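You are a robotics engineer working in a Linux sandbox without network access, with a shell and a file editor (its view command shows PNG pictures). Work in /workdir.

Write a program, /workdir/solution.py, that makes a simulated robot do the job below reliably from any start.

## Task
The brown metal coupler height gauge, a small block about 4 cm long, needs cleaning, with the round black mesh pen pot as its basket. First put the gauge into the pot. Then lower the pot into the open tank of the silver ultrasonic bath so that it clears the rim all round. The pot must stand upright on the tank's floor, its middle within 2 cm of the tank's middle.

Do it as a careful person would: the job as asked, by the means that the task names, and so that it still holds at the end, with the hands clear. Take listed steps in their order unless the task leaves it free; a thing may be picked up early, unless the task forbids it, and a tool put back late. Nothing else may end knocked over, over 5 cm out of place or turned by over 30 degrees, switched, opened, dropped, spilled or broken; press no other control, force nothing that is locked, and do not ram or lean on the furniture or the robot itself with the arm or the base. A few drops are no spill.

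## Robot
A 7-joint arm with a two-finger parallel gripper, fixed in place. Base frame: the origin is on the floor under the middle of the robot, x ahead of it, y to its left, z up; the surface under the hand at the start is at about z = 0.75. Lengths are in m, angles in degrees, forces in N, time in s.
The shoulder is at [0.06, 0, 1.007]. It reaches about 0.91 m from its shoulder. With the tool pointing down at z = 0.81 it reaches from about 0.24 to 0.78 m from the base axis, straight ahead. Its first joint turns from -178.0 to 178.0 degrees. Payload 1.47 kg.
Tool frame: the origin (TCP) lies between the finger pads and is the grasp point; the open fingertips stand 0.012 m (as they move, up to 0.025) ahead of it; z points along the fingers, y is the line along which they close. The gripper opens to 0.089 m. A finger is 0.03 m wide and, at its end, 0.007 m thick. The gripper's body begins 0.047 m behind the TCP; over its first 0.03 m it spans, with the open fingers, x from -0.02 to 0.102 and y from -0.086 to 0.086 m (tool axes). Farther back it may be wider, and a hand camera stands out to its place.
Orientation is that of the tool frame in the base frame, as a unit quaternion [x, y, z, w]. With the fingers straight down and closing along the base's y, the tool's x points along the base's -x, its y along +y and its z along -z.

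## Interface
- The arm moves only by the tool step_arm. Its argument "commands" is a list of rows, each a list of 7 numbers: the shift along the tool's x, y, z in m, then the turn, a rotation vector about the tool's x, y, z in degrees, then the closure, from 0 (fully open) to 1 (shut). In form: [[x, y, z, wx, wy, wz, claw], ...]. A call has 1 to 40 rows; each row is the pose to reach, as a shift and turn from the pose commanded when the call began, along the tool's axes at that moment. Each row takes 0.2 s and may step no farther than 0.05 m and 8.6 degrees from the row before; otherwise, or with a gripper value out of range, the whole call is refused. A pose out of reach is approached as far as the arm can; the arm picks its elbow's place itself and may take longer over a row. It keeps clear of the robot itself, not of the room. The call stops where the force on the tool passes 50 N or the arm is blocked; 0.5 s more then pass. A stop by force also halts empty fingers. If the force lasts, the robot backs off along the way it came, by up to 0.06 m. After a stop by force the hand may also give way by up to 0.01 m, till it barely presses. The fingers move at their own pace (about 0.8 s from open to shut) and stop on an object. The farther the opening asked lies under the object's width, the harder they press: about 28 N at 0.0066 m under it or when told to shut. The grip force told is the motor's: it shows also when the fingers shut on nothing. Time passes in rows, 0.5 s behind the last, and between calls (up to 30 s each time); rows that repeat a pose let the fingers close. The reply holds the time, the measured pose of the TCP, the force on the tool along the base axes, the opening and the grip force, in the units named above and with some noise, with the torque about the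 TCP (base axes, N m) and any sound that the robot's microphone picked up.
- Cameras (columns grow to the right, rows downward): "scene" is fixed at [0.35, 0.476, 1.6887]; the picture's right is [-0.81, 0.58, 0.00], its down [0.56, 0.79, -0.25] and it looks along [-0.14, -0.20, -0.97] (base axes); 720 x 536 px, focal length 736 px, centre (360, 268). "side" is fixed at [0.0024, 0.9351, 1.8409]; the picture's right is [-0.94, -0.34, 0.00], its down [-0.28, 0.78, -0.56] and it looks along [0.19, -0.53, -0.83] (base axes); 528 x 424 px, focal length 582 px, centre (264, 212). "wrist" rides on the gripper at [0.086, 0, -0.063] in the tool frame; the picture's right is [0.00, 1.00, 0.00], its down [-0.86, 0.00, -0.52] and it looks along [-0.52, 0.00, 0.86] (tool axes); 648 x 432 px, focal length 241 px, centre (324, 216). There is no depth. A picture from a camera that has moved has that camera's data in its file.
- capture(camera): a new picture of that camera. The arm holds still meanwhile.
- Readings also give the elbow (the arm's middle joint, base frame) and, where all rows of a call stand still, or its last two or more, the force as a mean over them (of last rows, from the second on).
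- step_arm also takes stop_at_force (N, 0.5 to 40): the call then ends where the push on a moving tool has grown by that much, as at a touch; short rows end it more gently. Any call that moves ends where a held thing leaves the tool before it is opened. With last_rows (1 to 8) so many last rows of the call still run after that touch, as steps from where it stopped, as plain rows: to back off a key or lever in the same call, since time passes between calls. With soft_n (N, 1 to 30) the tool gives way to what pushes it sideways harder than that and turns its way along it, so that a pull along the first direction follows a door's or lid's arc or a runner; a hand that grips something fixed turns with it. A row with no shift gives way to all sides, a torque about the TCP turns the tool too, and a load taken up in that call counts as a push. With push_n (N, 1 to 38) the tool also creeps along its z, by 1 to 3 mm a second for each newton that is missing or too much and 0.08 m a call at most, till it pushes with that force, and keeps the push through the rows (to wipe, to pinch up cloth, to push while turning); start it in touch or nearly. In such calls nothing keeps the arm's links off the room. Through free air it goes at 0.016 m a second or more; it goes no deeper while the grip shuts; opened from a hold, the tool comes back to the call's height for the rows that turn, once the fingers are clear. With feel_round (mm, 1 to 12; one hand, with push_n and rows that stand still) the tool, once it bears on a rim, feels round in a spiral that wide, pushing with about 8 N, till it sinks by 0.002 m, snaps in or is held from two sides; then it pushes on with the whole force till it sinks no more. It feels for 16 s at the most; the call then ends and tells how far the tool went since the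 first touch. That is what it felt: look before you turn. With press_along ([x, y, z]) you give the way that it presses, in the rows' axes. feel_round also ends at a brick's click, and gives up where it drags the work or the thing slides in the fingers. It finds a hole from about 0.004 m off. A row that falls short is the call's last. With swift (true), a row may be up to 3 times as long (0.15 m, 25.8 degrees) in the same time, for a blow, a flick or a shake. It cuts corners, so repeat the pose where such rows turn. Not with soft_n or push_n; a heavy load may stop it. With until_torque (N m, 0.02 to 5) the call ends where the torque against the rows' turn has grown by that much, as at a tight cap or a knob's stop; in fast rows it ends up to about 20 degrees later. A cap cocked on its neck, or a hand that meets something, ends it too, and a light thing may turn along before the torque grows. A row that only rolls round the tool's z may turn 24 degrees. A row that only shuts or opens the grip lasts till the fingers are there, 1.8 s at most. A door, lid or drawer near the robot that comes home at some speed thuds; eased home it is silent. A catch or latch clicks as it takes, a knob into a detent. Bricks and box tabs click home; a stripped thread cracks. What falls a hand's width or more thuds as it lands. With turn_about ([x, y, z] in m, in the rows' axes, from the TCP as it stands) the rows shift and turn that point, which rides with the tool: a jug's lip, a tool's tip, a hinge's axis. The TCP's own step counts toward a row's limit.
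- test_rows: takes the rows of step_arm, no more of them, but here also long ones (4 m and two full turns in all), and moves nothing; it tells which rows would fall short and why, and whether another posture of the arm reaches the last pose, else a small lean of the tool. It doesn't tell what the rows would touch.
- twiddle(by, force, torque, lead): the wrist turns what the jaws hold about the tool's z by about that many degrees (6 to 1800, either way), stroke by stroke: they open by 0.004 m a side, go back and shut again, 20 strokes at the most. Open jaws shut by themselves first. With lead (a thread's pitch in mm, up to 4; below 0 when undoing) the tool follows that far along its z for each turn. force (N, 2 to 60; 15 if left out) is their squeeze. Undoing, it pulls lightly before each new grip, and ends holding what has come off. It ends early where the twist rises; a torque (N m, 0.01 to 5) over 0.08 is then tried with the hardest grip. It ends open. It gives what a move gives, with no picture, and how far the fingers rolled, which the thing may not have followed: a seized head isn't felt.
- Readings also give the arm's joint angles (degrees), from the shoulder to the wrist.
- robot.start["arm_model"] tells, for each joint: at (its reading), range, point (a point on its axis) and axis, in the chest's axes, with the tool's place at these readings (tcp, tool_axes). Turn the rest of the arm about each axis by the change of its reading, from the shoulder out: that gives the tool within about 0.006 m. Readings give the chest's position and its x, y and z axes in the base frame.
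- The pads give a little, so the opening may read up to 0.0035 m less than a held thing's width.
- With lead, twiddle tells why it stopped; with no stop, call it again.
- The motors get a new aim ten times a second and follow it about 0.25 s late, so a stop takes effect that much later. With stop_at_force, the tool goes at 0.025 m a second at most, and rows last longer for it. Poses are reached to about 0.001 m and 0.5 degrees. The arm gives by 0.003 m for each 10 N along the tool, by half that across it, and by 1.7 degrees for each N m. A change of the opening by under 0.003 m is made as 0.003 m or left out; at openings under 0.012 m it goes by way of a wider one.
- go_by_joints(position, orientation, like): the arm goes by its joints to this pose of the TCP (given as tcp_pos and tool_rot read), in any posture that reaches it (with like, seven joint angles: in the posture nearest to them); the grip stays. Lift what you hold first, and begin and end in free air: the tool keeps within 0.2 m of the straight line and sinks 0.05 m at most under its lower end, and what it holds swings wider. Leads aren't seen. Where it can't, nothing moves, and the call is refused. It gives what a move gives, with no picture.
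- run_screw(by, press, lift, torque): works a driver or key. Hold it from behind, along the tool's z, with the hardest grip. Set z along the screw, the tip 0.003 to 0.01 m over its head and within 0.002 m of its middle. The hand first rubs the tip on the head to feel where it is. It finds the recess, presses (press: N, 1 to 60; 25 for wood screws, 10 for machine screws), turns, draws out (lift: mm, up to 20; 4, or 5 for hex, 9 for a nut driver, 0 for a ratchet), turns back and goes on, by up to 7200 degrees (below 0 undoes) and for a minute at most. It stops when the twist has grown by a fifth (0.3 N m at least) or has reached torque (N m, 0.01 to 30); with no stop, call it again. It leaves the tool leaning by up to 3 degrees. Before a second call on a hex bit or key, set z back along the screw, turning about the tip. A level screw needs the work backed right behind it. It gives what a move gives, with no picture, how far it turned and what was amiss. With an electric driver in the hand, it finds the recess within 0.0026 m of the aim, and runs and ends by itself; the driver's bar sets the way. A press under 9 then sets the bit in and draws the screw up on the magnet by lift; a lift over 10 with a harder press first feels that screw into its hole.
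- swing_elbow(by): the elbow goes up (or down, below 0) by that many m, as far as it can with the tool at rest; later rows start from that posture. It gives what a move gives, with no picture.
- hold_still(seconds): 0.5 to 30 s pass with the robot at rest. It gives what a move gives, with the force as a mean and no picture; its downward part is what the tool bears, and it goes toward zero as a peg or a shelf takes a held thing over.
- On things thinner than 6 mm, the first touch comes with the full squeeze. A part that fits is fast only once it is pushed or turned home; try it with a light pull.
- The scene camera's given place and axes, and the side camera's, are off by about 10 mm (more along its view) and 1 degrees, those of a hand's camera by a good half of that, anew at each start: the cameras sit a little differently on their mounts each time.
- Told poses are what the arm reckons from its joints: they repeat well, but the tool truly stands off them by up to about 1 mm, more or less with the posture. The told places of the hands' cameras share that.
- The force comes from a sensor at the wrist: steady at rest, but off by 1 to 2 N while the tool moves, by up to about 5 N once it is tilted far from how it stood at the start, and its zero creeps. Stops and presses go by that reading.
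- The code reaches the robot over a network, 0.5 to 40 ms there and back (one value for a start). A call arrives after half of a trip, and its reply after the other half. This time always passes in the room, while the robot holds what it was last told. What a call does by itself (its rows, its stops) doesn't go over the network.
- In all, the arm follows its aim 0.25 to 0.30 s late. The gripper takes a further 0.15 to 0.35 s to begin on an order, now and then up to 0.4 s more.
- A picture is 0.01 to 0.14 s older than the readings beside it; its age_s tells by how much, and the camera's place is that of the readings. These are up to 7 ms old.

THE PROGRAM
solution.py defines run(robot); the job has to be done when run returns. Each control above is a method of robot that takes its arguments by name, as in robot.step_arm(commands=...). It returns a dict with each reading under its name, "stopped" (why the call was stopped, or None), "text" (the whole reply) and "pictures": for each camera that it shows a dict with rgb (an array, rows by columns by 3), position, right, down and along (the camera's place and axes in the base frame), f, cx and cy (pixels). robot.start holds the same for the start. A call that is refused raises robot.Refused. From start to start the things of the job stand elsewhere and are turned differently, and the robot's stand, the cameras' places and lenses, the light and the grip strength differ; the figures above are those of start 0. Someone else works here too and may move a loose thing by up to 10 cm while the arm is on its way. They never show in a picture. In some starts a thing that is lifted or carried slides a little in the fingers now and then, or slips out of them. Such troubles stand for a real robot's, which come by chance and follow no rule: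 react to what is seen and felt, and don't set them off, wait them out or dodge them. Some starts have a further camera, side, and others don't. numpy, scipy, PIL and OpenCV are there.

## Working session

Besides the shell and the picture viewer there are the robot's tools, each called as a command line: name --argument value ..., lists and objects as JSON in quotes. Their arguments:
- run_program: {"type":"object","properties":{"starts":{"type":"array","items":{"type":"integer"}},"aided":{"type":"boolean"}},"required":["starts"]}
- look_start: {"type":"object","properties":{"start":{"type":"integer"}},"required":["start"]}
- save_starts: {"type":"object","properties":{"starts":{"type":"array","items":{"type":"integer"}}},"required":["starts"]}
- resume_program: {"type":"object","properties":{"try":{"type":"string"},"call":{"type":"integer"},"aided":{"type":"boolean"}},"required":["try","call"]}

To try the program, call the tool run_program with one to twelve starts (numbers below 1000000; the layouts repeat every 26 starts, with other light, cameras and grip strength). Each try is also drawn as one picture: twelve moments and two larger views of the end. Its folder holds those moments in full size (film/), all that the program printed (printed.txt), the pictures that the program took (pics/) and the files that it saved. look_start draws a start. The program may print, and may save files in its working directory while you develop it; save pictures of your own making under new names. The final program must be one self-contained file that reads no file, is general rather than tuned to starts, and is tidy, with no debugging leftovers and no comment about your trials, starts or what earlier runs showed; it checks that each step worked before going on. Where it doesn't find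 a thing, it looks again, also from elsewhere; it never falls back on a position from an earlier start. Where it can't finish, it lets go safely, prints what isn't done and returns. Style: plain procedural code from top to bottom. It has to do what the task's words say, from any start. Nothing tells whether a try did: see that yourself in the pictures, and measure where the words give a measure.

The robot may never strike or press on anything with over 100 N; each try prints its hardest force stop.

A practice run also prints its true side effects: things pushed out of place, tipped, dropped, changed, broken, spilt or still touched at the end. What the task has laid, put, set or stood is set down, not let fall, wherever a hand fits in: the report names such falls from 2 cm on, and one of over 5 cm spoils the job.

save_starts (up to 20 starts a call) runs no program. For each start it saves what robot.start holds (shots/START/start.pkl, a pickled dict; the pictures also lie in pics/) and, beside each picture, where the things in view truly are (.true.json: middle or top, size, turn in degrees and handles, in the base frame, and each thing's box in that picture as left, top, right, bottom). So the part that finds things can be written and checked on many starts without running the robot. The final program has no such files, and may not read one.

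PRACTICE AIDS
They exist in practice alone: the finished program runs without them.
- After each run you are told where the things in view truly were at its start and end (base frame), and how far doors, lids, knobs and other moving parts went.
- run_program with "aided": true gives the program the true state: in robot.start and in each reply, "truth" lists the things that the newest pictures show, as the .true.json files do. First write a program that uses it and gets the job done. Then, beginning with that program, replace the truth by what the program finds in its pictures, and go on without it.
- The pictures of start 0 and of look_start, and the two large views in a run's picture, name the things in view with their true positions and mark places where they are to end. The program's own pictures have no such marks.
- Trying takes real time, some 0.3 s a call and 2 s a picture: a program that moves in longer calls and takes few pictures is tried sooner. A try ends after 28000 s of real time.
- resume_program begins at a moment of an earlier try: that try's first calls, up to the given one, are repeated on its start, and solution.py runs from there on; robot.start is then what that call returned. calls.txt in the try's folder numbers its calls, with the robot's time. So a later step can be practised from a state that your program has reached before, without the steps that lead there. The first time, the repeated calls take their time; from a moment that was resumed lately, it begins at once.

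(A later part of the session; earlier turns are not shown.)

```bash
cd /workdir; for s in 5 6 8 15; do echo "=== $s"; cat runs/012_start$s/trace.txt | cut -c1-220 | head -150; done
```

```text
=== 5
  find_bath [0.446, 0.466, 0.25] | t19 [0.27, 0.44, 1.1, -169.559, 0.031, -0.342] 0.0339 
  find_pot [0.289, 0.428, 0.75] | t19 [0.27, 0.44, 1.1, -169.559, 0.031, -0.342] 0.0339 
  find_bottle [0.462, 0.656] | t19 [0.27, 0.44, 1.1, -169.559, 0.031, -0.342] 0.0339 
  find_gauge [0.283, 0.559, -43.0] | t19 [0.27, 0.44, 1.1, -169.559, 0.031, -0.342] 0.0339 
locate True | t19 [0.27, 0.44, 1.1, -169.559, 0.031, -0.342] 0.0339 
  travel True | t30 [0.223, 0.41, 0.944, -165.047, 14.332, 3.852] 0.0339 
  find_pot [0.291, 0.428, 0.75] | t30 [0.223, 0.41, 0.944, -165.047, 14.332, 3.852] 0.0339 
look_into_pot {..} | t30 [0.223, 0.41, 0.944, -165.047, 14.332, 3.852] 0.0339 
pot_holds_gauge False | t30 [0.223, 0.41, 0.944, -165.047, 14.332, 3.852] 0.0339 
  narrow_grip ([0.283, 0.559, 0.779, -43.0, 0.0, 0.0],0.013) | t30 [0.223, 0.41, 0.944, -165.047, 14.332, 3.852] 0.0339 
    travel True | t38 [0.283, 0.558, 0.889, -43.177, -0.213, 0.084] 0.0339 
    gauge_is_still_there True | t38 [0.283, 0.558, 0.889, -43.177, -0.213, 0.084] 0.0339 
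    lower_to True | t43 [0.283, 0.559, 0.825, -43.071, -0.042, -0.107] 0.0339 
    gauge_is_still_there False | t43 [0.283, 0.559, 0.825, -43.071, -0.042, -0.107] 0.0339 
  take_gauge False | t43 [0.283, 0.559, 0.825, -43.071, -0.042, -0.107] 0.0339 
put_gauge_in_pot None | t43 [0.283, 0.559, 0.825, -43.071, -0.042, -0.107] 0.0339 
  travel True | t47 [0.308, 0.364, 0.945, -74.595, -3.501, 14.365] 0.0339 
  find_pot [0.29, 0.428, 0.75] | t47 [0.308, 0.364, 0.945, -74.595, -3.501, 14.365] 0.0339 
look_into_pot {..} | t47 [0.308, 0.364, 0.945, -74.595, -3.501, 14.365] 0.0339 
pot_holds_gauge False | t47 [0.308, 0.364, 0.945, -74.595, -3.501, 14.365] 0.0339 
  find_bath [0.446, 0.466, -0.25] | t68 [0.27, 0.44, 1.101, -169.559, -0.093, -0.239] 0.0339 
  find_pot [0.289, 0.429, 0.75] | t68 [0.27, 0.44, 1.101, -169.559, -0.093, -0.239] 0.0339 
  find_bottle [0.462, 0.656] | t68 [0.27, 0.44, 1.101, -169.559, -0.093, -0.239] 0.0339 
  find_gauge [0.265, 0.504, -118.5] | t68 [0.27, 0.44, 1.101, -169.559, -0.093, -0.239] 0.0339 
locate True | t68 [0.27, 0.44, 1.101, -169.559, -0.093, -0.239] 0.0339 
  narrow_grip ([0.265, 0.506, 0.782, -102.5, -2.597, -11.716],0.012) | t68 [0.27, 0.44, 1.101, -169.559, -0.093, -0.239] 0.0339 
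    travel True | t83 [0.265, 0.506, 0.892, -102.572, -2.768, -11.781] 0.0339 
    gauge_is_still_there True | t83 [0.265, 0.506, 0.892, -102.572, -2.768, -11.781] 0.0339 
    lower_to True | t87 [0.266, 0.506, 0.827, -102.572, -2.768, -11.781] 0.0339 
    gauge_is_still_there True | t87 [0.266, 0.506, 0.827, -102.572, -2.768, -11.781] 0.0339 
    lower_to True | t90 [0.266, 0.505, 0.782, -102.159, -2.278, -11.43] 0.0339 
    grip_width 0.011 | t93 [0.266, 0.505, 0.783, -102.159, -2.206, -11.519] 0.0105 
  take_gauge True | t93 [0.266, 0.505, 0.783, -102.159, -2.206, -11.519] 0.0105 
    release_pose ([0.289, 0.429, 0.824, 0.0, 0.0, 0.0],0.012) | t93 [0.266, 0.505, 0.783, -102.159, -2.206, -11.519] 0.0105 
    travel True | t100 [0.289, 0.429, 0.894, 0.115, 0.115, -0.344] 0.0105 
      find_pot [0.287, 0.429, 0.75] | t100 [0.289, 0.429, 0.894, 0.115, 0.115, -0.344] 0.0105 
    pot_is_still_there True | t100 [0.289, 0.429, 0.894, 0.115, 0.115, -0.344] 0.0105 
    lower_to True | t104 [0.288, 0.429, 0.824, 0.0, 0.115, 0.344] 0.0105 
  release_in_pot True | t110 [0.288, 0.428, 0.903, 0.0, 0.115, 0.344] 0.0429 
put_gauge_in_pot None | t110 [0.288, 0.428, 0.903, 0.0, 0.115, 0.344] 0.0429 
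  travel True | t115 [0.288, 0.362, 0.945, -90.327, -0.038, 15.034] 0.0425 
  find_pot None | t115 [0.288, 0.362, 0.945, -90.327, -0.038, 15.034] 0.0425 
look_into_pot None | t115 [0.288, 0.362, 0.945, -90.327, -0.038, 15.034] 0.0425 
   THUD
  find_bath [0.446, 0.466, 0.0] | t138 [0.269, 0.441, 1.1, -169.673, 0.124, -0.104] 0.0324 
  find_pot [0.28, 0.439, 0.75] | t138 [0.269, 0.441, 1.1, -169.673, 0.124, -0.104] 0.0324 
  find_bottle [0.462, 0.656] | t138 [0.269, 0.441, 1.1, -169.673, 0.124, -0.104] 0.0324 
  find_gauge None | t138 [0.269, 0.441, 1.1, -169.673, 0.124, -0.104] 0.0324 
locate True | t138 [0.269, 0.441, 1.1, -169.673, 0.124, -0.104] 0.0324 
  travel True | t148 [0.215, 0.422, 0.946, -165.047, 14.445, 3.866] 0.0324 
  find_pot [0.281, 0.439, 0.75] | t148 [0.215, 0.422, 0.946, -165.047, 14.445, 3.866] 0.0324 
look_into_pot {..} | t148 [0.215, 0.422, 0.946, -165.047, 14.445, 3.866] 0.0324 
pot_holds_gauge True | t148 [0.215, 0.422, 0.946, -165.047, 14.445, 3.866] 0.0324 
    pot_grip ([0.281, 0.439, 0.835, -20.0, 0.0, 0.0],0.018) | t148 [0.215, 0.422, 0.946, -165.047, 14.445, 3.866] 0.0324 
    travel True | t158 [0.281, 0.439, 0.895, -20.149, 0.153, 0.206] 0.0889 
      find_pot [0.278, 0.44, 0.75] | t158 [0.281, 0.439, 0.895, -20.149, 0.153, 0.206] 0.0889 
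    pot_is_still_there True | t158 [0.281, 0.439, 0.895, -20.149, 0.153, 0.206] 0.0889 
    lower_to True | t162 [0.28, 0.44, 0.835, -19.697, 0.039, 0.226] 0.0889 
    grip_width 0.078 | t164 [0.28, 0.44, 0.835, -19.697, 0.039, 0.226] 0.0784 
  take_pot ([0.28, 0.44, 0.835, -20.0, 0.0, 0.0],[..]) | t164 [0.28, 0.44, 0.835, -19.697, 0.039, 0.226] 0.0784 
  travel True | t170 [0.445, 0.467, 1.05, 0.229, 0.0, -0.115] 0.0784 
  find_bath [0.446, 0.466, 0.0] | t170 [0.445, 0.467, 1.05, 0.229, 0.0, -0.115] 0.0784 
    travel True | t174 [0.445, 0.466, 0.925, 0.115, 0.0, -0.115] 0.0784 
   STOP stopped in row 10: the force on the tool changed by as much as was asked; the commanded pose now lie [0.446, 0.465, 0.895, 0.115, 0.115, 0.0] [0.1, 0.6, 0.0]
  set_down True | t179 [0.445, 0.465, 0.955, 0.115, 0.115, 0.0] 0.0889 
lower_pot_into_tank None | t179 [0.445, 0.465, 0.955, 0.115, 0.115, 0.0] 0.0889 
  travel True | t184 [0.464, 0.402, 1.005, -75.334, -3.821, 14.417] 0.0889 
  find_pot [0.448, 0.466, 0.81] | t184 [0.464, 0.402, 1.005, -75.334, -3.821, 14.417] 0.0889 
look_into_pot {..} | t184 [0.464, 0.402, 1.005, -75.334, -3.821, 14.417] 0.0889 
pot_holds_gauge True | t184 [0.464, 0.402, 1.005, -75.334, -3.821, 14.417] 0.0889 
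=== 6
  find_bath [0.521, 0.455, -2.25] | t20 [0.27, 0.44, 1.1, -169.673, 0.228, 0.021] 0.0345 
  find_pot [0.32, 0.384, 0.75] | t20 [0.27, 0.44, 1.1, -169.673, 0.228, 0.021] 0.0345 
  find_bottle [0.514, 0.658] | t20 [0.27, 0.44, 1.1, -169.673, 0.228, 0.021] 0.0345 
  find_gauge [0.305, 0.494, 137.5] | t20 [0.27, 0.44, 1.1, -169.673, 0.228, 0.021] 0.0345 
locate True | t20 [0.27, 0.44, 1.1, -169.673, 0.228, 0.021] 0.0345 
  travel True | t30 [0.254, 0.367, 0.944, -165.047, 14.205, 3.951] 0.0345 
  find_pot [0.321, 0.384, 0.75] | t30 [0.254, 0.367, 0.944, -165.047, 14.205, 3.951] 0.0345 
look_into_pot {..} | t30 [0.254, 0.367, 0.944, -165.047, 14.205, 3.951] 0.0345 
pot_holds_gauge False | t30 [0.254, 0.367, 0.944, -165.047, 14.205, 3.951] 0.0345 
  narrow_grip ([0.305, 0.494, 0.779, -42.5, 0.0, 0.0],0.017) | t30 [0.254, 0.367, 0.944, -165.047, 14.205, 3.951] 0.0345 
    travel True | t39 [0.304, 0.494, 0.889, -42.305, 0.148, 0.065] 0.034 
    gauge_is_still_there True | t39 [0.304, 0.494, 0.889, -42.305, 0.148, 0.065] 0.034 
    lower_to True | t43 [0.304, 0.493, 0.824, -42.815, -0.381, -0.343] 0.034 
    gauge_is_still_there False | t43 [0.304, 0.493, 0.824, -42.815, -0.381, -0.343] 0.034 
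  take_gauge False | t43 [0.304, 0.493, 0.824, -42.815, -0.381, -0.343] 0.034 
put_gauge_in_pot None | t43 [0.304, 0.493, 0.824, -42.815, -0.381, -0.343] 0.034 
  travel True | t47 [0.368, 0.338, 0.945, -44.955, -10.354, 10.752] 0.0345 
  find_pot [0.32, 0.384, 0.75] | t47 [0.368, 0.338, 0.945, -44.955, -10.354, 10.752] 0.0345 
look_into_pot {..} | t47 [0.368, 0.338, 0.945, -44.955, -10.354, 10.752] 0.0345 
pot_holds_gauge False | t47 [0.368, 0.338, 0.945, -44.955, -10.354, 10.752] 0.0345 
  find_bath [0.521, 0.455, -2.5] | t68 [0.27, 0.44, 1.1, -169.673, -0.114, -0.01] 0.0345 
  find_pot [0.32, 0.384, 0.75] | t68 [0.27, 0.44, 1.1, -169.673, -0.114, -0.01] 0.0345 
  find_bottle [0.514, 0.658] | t68 [0.27, 0.44, 1.1, -169.673, -0.114, -0.01] 0.0345 
  find_gauge [0.39, 0.488, 89.5] | t68 [0.27, 0.44, 1.1, -169.673, -0.114, -0.01] 0.0345 
locate True | t68 [0.27, 0.44, 1.1, -169.673, -0.114, -0.01] 0.0345 
  narrow_grip ([0.385, 0.489, 0.784, -254.5, 14.447, -14.673],-0.006) | t68 [0.27, 0.44, 1.1, -169.673, -0.114, -0.01] 0.0345 
  fetching_grip ([0.388, 0.488, 0.778, -0.5, 14.999, -0.131],0.010) | t68 [0.27, 0.44, 1.1, -169.673, -0.114, -0.01] 0.0345 
    travel True | t87 [0.387, 0.488, 0.887, -0.578, 14.93, -0.305] 0.0524 
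    gauge_is_still_there True | t87 [0.387, 0.488, 0.887, -0.578, 14.93, -0.305] 0.0524 
    lower_to True | t91 [0.388, 0.488, 0.823, -0.116, 14.932, 0.215] 0.0524 
    gauge_is_still_there True | t91 [0.388, 0.488, 0.823, -0.116, 14.932, 0.215] 0.0524 
    lower_to True | t94 [0.388, 0.488, 0.778, -0.462, 14.931, -0.29] 0.0524 
    grip_width 0.036 | t96 [0.388, 0.488, 0.778, -0.462, 14.931, -0.175] 0.0357 
  take_gauge True | t96 [0.388, 0.488, 0.778, -0.462, 14.931, -0.175] 0.0357 
  free_spot [0.328, 0.616, 0.778, -0.5, 14.999, -0.131] | t96 [0.388, 0.488, 0.778, -0.462, 14.931, -0.175] 0.0357 
    travel True | t100 [0.329, 0.616, 0.807, -0.462, 14.931, -0.175] 0.0357 
   STOP stopped in row 10: the force on the tool changed by as much as was asked; the commanded pose now lie [0.328, 0.617, 0.778, -0.462, 14.931, -0.175] [0.5, 0.0, 0.4]
  set_down True | t105 [0.328, 0.616, 0.838, -0.462, 14.931, -0.175] 0.0524 
put_gauge_in_pot None | t105 [0.328, 0.616, 0.838, -0.462, 14.931, -0.175] 0.0524 
  travel True | t109 [0.384, 0.384, 0.944, -0.463, -14.946, 0.175] 0.0524 
  find_pot [0.32, 0.382, 0.75] | t109 [0.384, 0.384, 0.944, -0.463, -14.946, 0.175] 0.0524 
look_into_pot {..} | t109 [0.384, 0.384, 0.944, -0.463, -14.946, 0.175] 0.0524 
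pot_holds_gauge False | t109 [0.384, 0.384, 0.944, -0.463, -14.946, 0.175] 0.0524 
  find_bath [0.521, 0.456, -2.25] | t129 [0.27, 0.44, 1.1, -169.445, -0.146, 0.332] 0.0336 
  find_pot [0.32, 0.384, 0.75] | t129 [0.27, 0.44, 1.1, -169.445, -0.146, 0.332] 0.0336 
  find_bottle [0.514, 0.658] | t129 [0.27, 0.44, 1.1, -169.445, -0.146, 0.332] 0.0336 
  find_gauge [0.331, 0.616, 89.5] | t129 [0.27, 0.44, 1.1, -169.445, -0.146, 0.332] 0.0336 
locate True | t129 [0.27, 0.44, 1.1, -169.445, -0.146, 0.332] 0.0336 
  narrow_grip ([0.331, 0.616, 0.779, -90.5, 0.0, 0.0],0.028) | t129 [0.27, 0.44, 1.1, -169.445, -0.146, 0.332] 0.0336 
=== 8
  find_bath [0.446, 0.466, 0.0] | t18 [0.27, 0.44, 1.1, -169.788, 0.228, 0.02] 0.0336 
  find_pot [0.288, 0.406, 0.75] | t18 [0.27, 0.44, 1.1, -169.788, 0.228, 0.02] 0.0336 
  find_bottle [0.464, 0.656] | t18 [0.27, 0.44, 1.1, -169.788, 0.228, 0.02] 0.0336 
  find_gauge [0.301, 0.669, 117.0] | t18 [0.27, 0.44, 1.1, -169.788, 0.228, 0.02] 0.0336 
locate True | t18 [0.27, 0.44, 1.1, -169.788, 0.228, 0.02] 0.0336 
  travel True | t29 [0.224, 0.388, 0.944, -164.818, 14.321, 3.879] 0.0336 
  find_pot [0.289, 0.404, 0.75] | t29 [0.224, 0.388, 0.944, -164.818, 14.321, 3.879] 0.0336 
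look_into_pot {..} | t29 [0.224, 0.388, 0.944, -164.818, 14.321, 3.879] 0.0336 
pot_holds_gauge False | t29 [0.224, 0.388, 0.944, -164.818, 14.321, 3.879] 0.0336 
  narrow_grip ([0.301, 0.669, 0.779, -63.0, 0.0, 0.0],0.028) | t29 [0.224, 0.388, 0.944, -164.818, 14.321, 3.879] 0.0336 
    travel True | t37 [0.3, 0.669, 0.889, -63.185, 0.547, 1.546] 0.0336 
    gauge_is_still_there True | t37 [0.3, 0.669, 0.889, -63.185, 0.547, 1.546] 0.0336 
    lower_to True | t41 [0.301, 0.669, 0.825, -63.185, 0.022, 0.255] 0.0336 
    gauge_is_still_there True | t41 [0.301, 0.669, 0.825, -63.185, 0.022, 0.255] 0.0336 
    lower_to True | t44 [0.301, 0.668, 0.779, -62.674, 0.021, 0.255] 0.0336 
    grip_width 0.011 | t46 [0.301, 0.668, 0.779, -62.674, 0.021, 0.255] 0.0107 
  take_gauge True | t46 [0.301, 0.668, 0.779, -62.674, 0.021, 0.255] 0.0107 
    release_pose ([0.289, 0.404, 0.824, 0.0, 0.0, 0.0],0.012) | t46 [0.301, 0.668, 0.779, -62.674, 0.021, 0.255] 0.0107 
    travel True | t52 [0.289, 0.406, 0.894, 0.229, 0.0, 0.0] 0.0107 
      find_pot [0.287, 0.405, 0.75] | t52 [0.289, 0.406, 0.894, 0.229, 0.0, 0.0] 0.0107 
    pot_is_still_there True | t52 [0.289, 0.406, 0.894, 0.229, 0.0, 0.0] 0.0107 
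    lower_to True | t57 [0.288, 0.404, 0.824, 0.229, 0.0, -0.115] 0.0107 
  release_in_pot True | t62 [0.288, 0.404, 0.903, 0.229, 0.0, 0.0] 0.0429 
put_gauge_in_pot None | t62 [0.288, 0.404, 0.903, 0.229, 0.0, 0.0] 0.0429 
  travel True | t68 [0.288, 0.339, 0.945, -90.163, 0.102, 14.873] 0.0429 
  find_pot None | t68 [0.288, 0.339, 0.945, -90.163, 0.102, 14.873] 0.0429 
look_into_pot None | t68 [0.288, 0.339, 0.945, -90.163, 0.102, 14.873] 0.0429 
   THUD
  find_bath [0.446, 0.466, 0.0] | t90 [0.27, 0.44, 1.1, -169.331, 0.093, 0.239] 0.0339 
  find_pot [0.242, 0.352, 0.75] | t90 [0.27, 0.44, 1.1, -169.331, 0.093, 0.239] 0.0339 
  find_bottle [0.464, 0.656] | t90 [0.27, 0.44, 1.1, -169.331, 0.093, 0.239] 0.0339 
  find_gauge None | t90 [0.27, 0.44, 1.1, -169.331, 0.093, 0.239] 0.0339 
locate True | t90 [0.27, 0.44, 1.1, -169.331, 0.093, 0.239] 0.0339 
  travel True | t101 [0.177, 0.334, 0.945, -165.277, 14.501, 3.496] 0.0339 
  find_pot None | t101 [0.177, 0.334, 0.945, -165.277, 14.501, 3.496] 0.0339 
look_into_pot None | t101 [0.177, 0.334, 0.945, -165.277, 14.501, 3.496] 0.0339 
  find_bath [0.446, 0.466, 0.0] | t126 [0.27, 0.44, 1.099, -169.559, 0.0, 0.0] 0.0339 
  find_pot [0.242, 0.352, 0.75] | t126 [0.27, 0.44, 1.099, -169.559, 0.0, 0.0] 0.0339 
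  find_bottle [0.464, 0.656] | t126 [0.27, 0.44, 1.099, -169.559, 0.0, 0.0] 0.0339 
  find_gauge None | t126 [0.27, 0.44, 1.099, -169.559, 0.0, 0.0] 0.0339 
locate True | t126 [0.27, 0.44, 1.099, -169.559, 0.0, 0.0] 0.0339 
  travel True | t137 [0.177, 0.334, 0.946, -164.818, 14.208, 3.864] 0.0339 
  find_pot None | t137 [0.177, 0.334, 0.946, -164.818, 14.208, 3.864] 0.0339 
look_into_pot None | t137 [0.177, 0.334, 0.946, -164.818, 14.208, 3.864] 0.0339 
  find_bath [0.446, 0.466, 0.0] | t164 [0.27, 0.44, 1.1, -169.445, -0.093, -0.239] 0.0339 
  find_pot [0.242, 0.353, 0.75] | t164 [0.27, 0.44, 1.1, -169.445, -0.093, -0.239] 0.0339 
  find_bottle [0.464, 0.656] | t164 [0.27, 0.44, 1.1, -169.445, -0.093, -0.239] 0.0339 
  find_gauge None | t164 [0.27, 0.44, 1.1, -169.445, -0.093, -0.239] 0.0339 
locate True | t164 [0.27, 0.44, 1.1, -169.445, -0.093, -0.239] 0.0339 
  travel True | t174 [0.178, 0.336, 0.945, -164.933, 14.311, 3.979] 0.0339 
  find_pot None | t174 [0.178, 0.336, 0.945, -164.933, 14.311, 3.979] 0.0339 
look_into_pot None | t174 [0.178, 0.336, 0.945, -164.933, 14.311, 3.979] 0.0339 
  find_bath [0.446, 0.466, 0.0] | t200 [0.27, 0.439, 1.1, -169.559, 0.021, -0.228] 0.0339 
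  find_pot [0.242, 0.351, 0.75] | t200 [0.27, 0.439, 1.1, -169.559, 0.021, -0.228] 0.0339 
  find_bottle [0.464, 0.656] | t200 [0.27, 0.439, 1.1, -169.559, 0.021, -0.228] 0.0339 
  find_gauge None | t200 [0.27, 0.439, 1.1, -169.559, 0.021, -0.228] 0.0339 
locate True | t200 [0.27, 0.439, 1.1, -169.559, 0.021, -0.228] 0.0339 
  travel True | t210 [0.178, 0.335, 0.944, -164.818, 14.659, 3.924] 0.0339 
  find_pot None | t210 [0.178, 0.335, 0.944, -164.818, 14.659, 3.924] 0.0339 
look_into_pot None | t210 [0.178, 0.335, 0.944, -164.818, 14.659, 3.924] 0.0339 
  find_bath [0.446, 0.466, 0.0] | t238 [0.27, 0.44, 1.1, -169.331, 0.103, 0.125] 0.0339 
  find_pot [0.242, 0.352, 0.75] | t238 [0.27, 0.44, 1.1, -169.331, 0.103, 0.125] 0.0339 
  find_bottle [0.464, 0.656] | t238 [0.27, 0.44, 1.1, -169.331, 0.103, 0.125] 0.0339 
  find_gauge None | t238 [0.27, 0.44, 1.1, -169.331, 0.103, 0.125] 0.0339 
locate True | t238 [0.27, 0.44, 1.1, -169.331, 0.103, 0.125] 0.0339 
  travel True | t248 [0.177, 0.334, 0.946, -164.933, 14.147, 3.494] 0.0339 
  find_pot None | t248 [0.177, 0.334, 0.946, -164.933, 14.147, 3.494] 0.0339 
look_into_pot None | t248 [0.177, 0.334, 0.946, -164.933, 14.147, 3.494] 0.0339 
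  find_bath [0.446, 0.466, 0.0] | t274 [0.27, 0.44, 1.1, -169.331, 0.032, -0.342] 0.0339 
  find_pot [0.243, 0.353, 0.75] | t274 [0.27, 0.44, 1.1, -169.331, 0.032, -0.342] 0.0339 
  find_bottle [0.464, 0.656] | t274 [0.27, 0.44, 1.1, -169.331, 0.032, -0.342] 0.0339 
  find_gauge None | t274 [0.27, 0.44, 1.1, -169.331, 0.032, -0.342] 0.0339 
locate True | t274 [0.27, 0.44, 1.1, -169.331, 0.032, -0.342] 0.0339 
  travel True | t284 [0.178, 0.336, 0.944, -165.277, 14.314, 4.052] 0.0339 
  find_pot None | t284 [0.178, 0.336, 0.944, -165.277, 14.314, 4.052] 0.0339 
look_into_pot None | t284 [0.178, 0.336, 0.944, -165.277, 14.314, 4.052] 0.0339 
  find_bath [0.446, 0.466, 0.0] | t309 [0.27, 0.44, 1.1, -169.217, 0.114, 0.011] 0.0339 
  find_pot None | t309 [0.27, 0.44, 1.1, -169.217, 0.114, 0.011] 0.0339 
  find_pot None | t309 [0.27, 0.44, 1.1, -169.217, 0.114, 0.011] 0.0339 
  find_bath [0.446, 0.467, 0.5] | t337 [0.27, 0.51, 1.1, -166.56, 0.0, 0.0] 0.0339 
  find_pot None | t337 [0.27, 0.51, 1.1, -166.56, 0.0, 0.0] 0.0339 
  find_pot None | t337 [0.27, 0.51, 1.1, -166.56, 0.0, 0.0] 0.0339 
  find_bath [0.446, 0.465, 0.0] | t364 [0.27, 0.32, 1.1, -176.907, -0.111, -0.118] 0.0339 
  find_pot None | t364 [0.27, 0.32, 1.1, -176.907, -0.111, -0.118] 0.0339 
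  find_pot None | t364 [0.27, 0.32, 1.1, -176.907, -0.111, -0.118] 0.0339 
=== 15
  find_bath [0.446, 0.466, 0.25] | t19 [0.269, 0.44, 1.1, -169.217, 0.581, -0.06] 0.0336 
  find_pot [0.247, 0.464, 0.75] | t19 [0.269, 0.44, 1.1, -169.217, 0.581, -0.06] 0.0336 
  find_bottle [0.464, 0.656] | t19 [0.269, 0.44, 1.1, -169.217, 0.581, -0.06] 0.0336 
  find_gauge [0.324, 0.585, -3.0] | t19 [0.269, 0.44, 1.1, -169.217, 0.581, -0.06] 0.0336 
locate True | t19 [0.269, 0.44, 1.1, -169.217, 0.581, -0.06] 0.0336 
  travel True | t30 [0.182, 0.446, 0.945, -165.406, 14.193, 4.018] 0.0336 
  find_pot [0.248, 0.465, 0.75] | t30 [0.182, 0.446, 0.945, -165.406, 14.193, 4.018] 0.0336 
look_into_pot {..} | t30 [0.182, 0.446, 0.945, -165.406, 14.193, 4.018] 0.0336 
pot_holds_gauge False | t30 [0.182, 0.446, 0.945, -165.406, 14.193, 4.018] 0.0336 
  narrow_grip ([0.321, 0.583, 0.784, -3.0, 18.237, 4.051],0.008) | t30 [0.182, 0.446, 0.945, -165.406, 14.193, 4.018] 0.0336 
    travel True | t39 [0.321, 0.583, 0.894, -3.134, 18.066, 4.109] 0.0336 
    gauge_is_still_there True | t39 [0.321, 0.583, 0.894, -3.134, 18.066, 4.109] 0.0336 
    lower_to True | t43 [0.32, 0.584, 0.829, -3.021, 18.531, 4.002] 0.0336 
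    gauge_is_still_there False | t43 [0.32, 0.584, 0.829, -3.021, 18.531, 4.002] 0.0336 
  take_gauge False | t43 [0.32, 0.584, 0.829, -3.021, 18.531, 4.002] 0.0336 
put_gauge_in_pot None | t43 [0.32, 0.584, 0.829, -3.021, 18.531, 4.002] 0.0336 
  travel True | t47 [0.315, 0.465, 0.946, 0.347, -15.061, 0.299] 0.0336 
  find_pot [0.248, 0.463, 0.75] | t47 [0.315, 0.465, 0.946, 0.347, -15.061, 0.299] 0.0336 
look_into_pot {..} | t47 [0.315, 0.465, 0.946, 0.347, -15.061, 0.299] 0.0336 
pot_holds_gauge False | t47 [0.315, 0.465, 0.946, 0.347, -15.061, 0.299] 0.0336 
  find_bath [0.446, 0.466, 0.25] | t66 [0.27, 0.44, 1.1, -169.788, 0.342, 0.031] 0.0336 
  find_pot [0.247, 0.463, 0.75] | t66 [0.27, 0.44, 1.1, -169.788, 0.342, 0.031] 0.0336 
  find_bottle [0.462, 0.656] | t66 [0.27, 0.44, 1.1, -169.788, 0.342, 0.031] 0.0336 
  find_gauge [0.33, 0.522, -17.5] | t66 [0.27, 0.44, 1.1, -169.788, 0.342, 0.031] 0.0336 
locate True | t66 [0.27, 0.44, 1.1, -169.788, 0.342, 0.031] 0.0336 
  narrow_grip ([0.326, 0.526, 0.784, -1.5, 17.732, -10.468],-0.001) | t66 [0.27, 0.44, 1.1, -169.788, 0.342, 0.031] 0.0336 
  fetching_grip ([0.327, 0.521, 0.778, 0.5, 14.999, 0.131],-0.004) | t66 [0.27, 0.44, 1.1, -169.788, 0.342, 0.031] 0.0336 
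      pot_grip ([0.247, 0.463, 0.835, -139.75, 0.0, 0.0],0.017) | t66 [0.27, 0.44, 1.1, -169.788, 0.342, 0.031] 0.0336 
      travel True | t79 [0.247, 0.462, 0.895, -139.76, -0.136, -0.294] 0.0884 
        find_pot [0.246, 0.466, 0.75] | t79 [0.247, 0.462, 0.895, -139.76, -0.136, -0.294] 0.0884 
      pot_is_still_there True | t79 [0.247, 0.462, 0.895, -139.76, -0.136, -0.294] 0.0884 
      lower_to True | t83 [0.246, 0.464, 0.835, -139.76, -0.294, 0.136] 0.0884 
      grip_width 0.078 | t85 [0.246, 0.464, 0.835, -139.76, -0.226, 0.283] 0.078 
    take_pot ([0.246, 0.464, 0.835, -139.75, 0.0, 0.0],[..]) | t85 [0.246, 0.464, 0.835, -139.76, -0.226, 0.283] 0.078 
    free_spot [0.258, 0.652, 0.835, -139.75, 0.0, 0.0] | t85 [0.246, 0.464, 0.835, -139.76, -0.226, 0.283] 0.078 
      travel True | t90 [0.258, 0.652, 0.865, -139.76, 0.215, 0.079] 0.078 
   STOP stopped in row 10: the force on the tool changed by as much as was asked; the commanded pose now lie [0.258, 0.652, 0.835, -139.652, 0.068, 0.147] [-0.5, -0.3, -0.1]
    set_down True | t95 [0.258, 0.652, 0.896, -139.76, 0.079, -0.215] 0.0888 
  move_pot_aside None | t95 [0.258, 0.652, 0.896, -139.76, 0.079, -0.215] 0.0888 
put_gauge_in_pot None | t95 [0.258, 0.652, 0.896, -139.76, 0.079, -0.215] 0.0888 
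  find_bath [0.446, 0.466, 0.25] | t120 [0.27, 0.44, 1.1, -169.673, 0.218, 0.135] 0.0344 
  find_pot [0.258, 0.652, 0.75] | t120 [0.27, 0.44, 1.1, -169.673, 0.218, 0.135] 0.0344 
  find_bottle [0.462, 0.656] | t120 [0.27, 0.44, 1.1, -169.673, 0.218, 0.135] 0.0344 
  find_gauge [0.33, 0.521, -19.0] | t120 [0.27, 0.44, 1.1, -169.673, 0.218, 0.135] 0.0344 
locate True | t120 [0.27, 0.44, 1.1, -169.673, 0.218, 0.135] 0.0344 
  travel True | t131 [0.193, 0.634, 0.944, -164.818, 14.336, 3.765] 0.0344 
  find_pot [0.258, 0.652, 0.75] | t131 [0.193, 0.634, 0.944, -164.818, 14.336, 3.765] 0.0344 
look_into_pot {..} | t131 [0.193, 0.634, 0.944, -164.818, 14.336, 3.765] 0.0344 
pot_holds_gauge False | t131 [0.193, 0.634, 0.944, -164.818, 14.336, 3.765] 0.0344 
  narrow_grip ([0.326, 0.518, 0.784, -11.0, 19.577, 6.382],0.005) | t131 [0.193, 0.634, 0.944, -164.818, 14.336, 3.765] 0.0344 
  fetching_grip ([0.327, 0.521, 0.778, -1.0, 19.997, -0.349],0.006) | t131 [0.193, 0.634, 0.944, -164.818, 14.336, 3.765] 0.0344 
    travel True | t141 [0.327, 0.521, 0.889, -1.163, 20.03, -0.549] 0.0524 
    gauge_is_still_there True | t141 [0.327, 0.521, 0.889, -1.163, 20.03, -0.549] 0.0524 
    lower_to True | t145 [0.327, 0.521, 0.823, -0.698, 20.034, -0.352] 0.0524 
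    gauge_is_still_there True | t145 [0.327, 0.521, 0.823, -0.698, 20.034, -0.352] 0.0524 
    lower_to True | t148 [0.326, 0.52, 0.779, -1.163, 20.03, -0.549] 0.0524 
    grip_width 0.011 | t150 [0.326, 0.523, 0.783, -1.163, 20.148, -0.089] 0.0108 
  take_gauge True | t150 [0.326, 0.523, 0.783, -1.163, 20.148, -0.089] 0.0108 
  free_spot [0.243, 0.496, 0.778, -1.0, 19.997, -0.349] | t150 [0.326, 0.523, 0.783, -1.163, 20.148, -0.089] 0.0108 
    travel True | t157 [0.243, 0.496, 0.808, -0.814, 20.149, 0.087] 0.0108 
   STOP stopped in row 9: the force on the tool changed by as much as was asked; the commanded pose now lies [0.243, 0.496, 0.783, -0.814, 20.15, 0.202] [0.1, -0.9, 0.0]
  set_down True | t162 [0.243, 0.496, 0.838, -0.814, 20.146, -0.373] 0.052 
put_gauge_in_pot None | t162 [0.243, 0.496, 0.838, -0.814, 20.146, -0.373] 0.052 
  travel True | t166 [0.316, 0.618, 0.945, -30.064, -13.228, 7.481] 0.052 
  find_pot [0.258, 0.652, 0.75] | t166 [0.316, 0.618, 0.945, -30.064, -13.228, 7.481] 0.052 
look_into_pot {..} | t166 [0.316, 0.618, 0.945, -30.064, -13.228, 7.481] 0.052 
pot_holds_gauge False | t166 [0.316, 0.618, 0.945, -30.064, -13.228, 7.481] 0.052 
  find_bath [0.446, 0.466, 0.25] | t186 [0.27, 0.441, 1.1, -169.788, 0.135, -0.218] 0.034 
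  find_pot [0.258, 0.652, 0.75] | t186 [0.27, 0.441, 1.1, -169.788, 0.135, -0.218] 0.034 
  find_bottle [0.462, 0.656] | t186 [0.27, 0.441, 1.1, -169.788, 0.135, -0.218] 0.034 
  find_gauge [0.246, 0.496, -1.5] | t186 [0.27, 0.441, 1.1, -169.788, 0.135, -0.218] 0.034 
locate True | t186 [0.27, 0.441, 1.1, -169.788, 0.135, -0.218] 0.034 
  narrow_grip ([0.246, 0.496, 0.779, -1.5, 0.0, 0.0],0.028) | t186 [0.27, 0.441, 1.1, -169.788, 0.135, -0.218] 0.034 
    travel True | t204 [0.245, 0.497, 0.89, -1.375, 0.115, -0.001] 0.034 
    gauge_is_still_there True | t204 [0.245, 0.497, 0.89, -1.375, 0.115, -0.001] 0.034 
    lower_to True | t208 [0.246, 0.496, 0.824, -1.375, 0.115, -0.001] 0.034 
    gauge_is_still_there True | t208 [0.246, 0.496, 0.824, -1.375, 0.115, -0.001] 0.034 
    lower_to True | t211 [0.245, 0.496, 0.779, -1.375, 0.115, -0.001] 0.034 
    grip_width 0.011 | t213 [0.245, 0.496, 0.779, -1.375, 0.115, -0.001] 0.0108 
  take_gauge True | t213 [0.245, 0.496, 0.779, -1.375, 0.115, -0.001] 0.0108 
    release_pose ([0.258, 0.652, 0.824, 0.0, 0.0, 0.0],0.055) | t213 [0.245, 0.496, 0.779, -1.375, 0.115, -0.001] 0.0108 
    travel True | t217 [0.259, 0.652, 0.894, -0.458, 0.001, 0.229] 0.0108 
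      find_pot [0.256, 0.652, 0.75] | t217 [0.259, 0.652, 0.894, -0.458, 0.001, 0.229] 0.0108 
    pot_is_still_there True | t217 [0.259, 0.652, 0.894, -0.458, 0.001, 0.229] 0.0108 
    lower_to True | t222 [0.257, 0.652, 0.824, 0.115, -0.115, 0.229] 0.0108 
  release_in_pot True | t227 [0.256, 0.652, 0.904, 0.115, -0.114, -0.229] 0.042 
put_gauge_in_pot None | t227 [0.256, 0.652, 0.904, 0.115, -0.114, -0.229] 0.042 
  travel True | t230 [0.315, 0.619, 0.945, -29.699, -12.999, 7.49] 0.042 
  find_pot None | t230 [0.315, 0.619, 0.945, -29.699, -12.999, 7.49] 0.042 
look_into_pot None | t230 [0.315, 0.619, 0.945, -29.699, -12.999, 7.49] 0.042 
   THUD
  find_bath [0.446, 0.466, 0.25] | t250 [0.269, 0.441, 1.101, -169.673, -0.218, -0.135] 0.0344 
  find_pot None | t250 [0.269, 0.441, 1.101, -169.673, -0.218, -0.135] 0.0344 
  find_pot None | t250 [0.269, 0.441, 1.101, -169.673, -0.218, -0.135] 0.0344 
  find_bath [0.446, 0.467, 0.25] | t278 [0.27, 0.51, 1.099, -166.446, 0.255, -0.201] 0.0344 
  find_pot None | t278 [0.27, 0.51, 1.099, -166.446, 0.255, -0.201] 0.0344 
  find_pot None | t278 [0.27, 0.51, 1.099, -166.446, 0.255, -0.201] 0.0344 
  find_bath [0.445, 0.465, 0.25] | t304 [0.27, 0.321, 1.1, -177.25, 0.117, -0.112] 0.0344 
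  find_pot None | t304 [0.27, 0.321, 1.1, -177.25, 0.117, -0.112] 0.0344 
  find_pot None | t304 [0.27, 0.321, 1.1, -177.25, 0.117, -0.112] 0.0344 
  find_bath [0.444, 0.466, 0.75] | t332 [0.13, 0.469, 1.1, -152.233, 0.056, 0.25] 0.0344 
  find_pot None | t332 [0.13, 0.469, 1.1, -152.233, 0.056, 0.25] 0.0344 
  find_pot None | t332 [0.13, 0.469, 1.1, -152.233, 0.056, 0.25] 0.0344 
locate False | t332 [0.13, 0.469, 1.1, -152.233, 0.056, 0.25] 0.0344 
```

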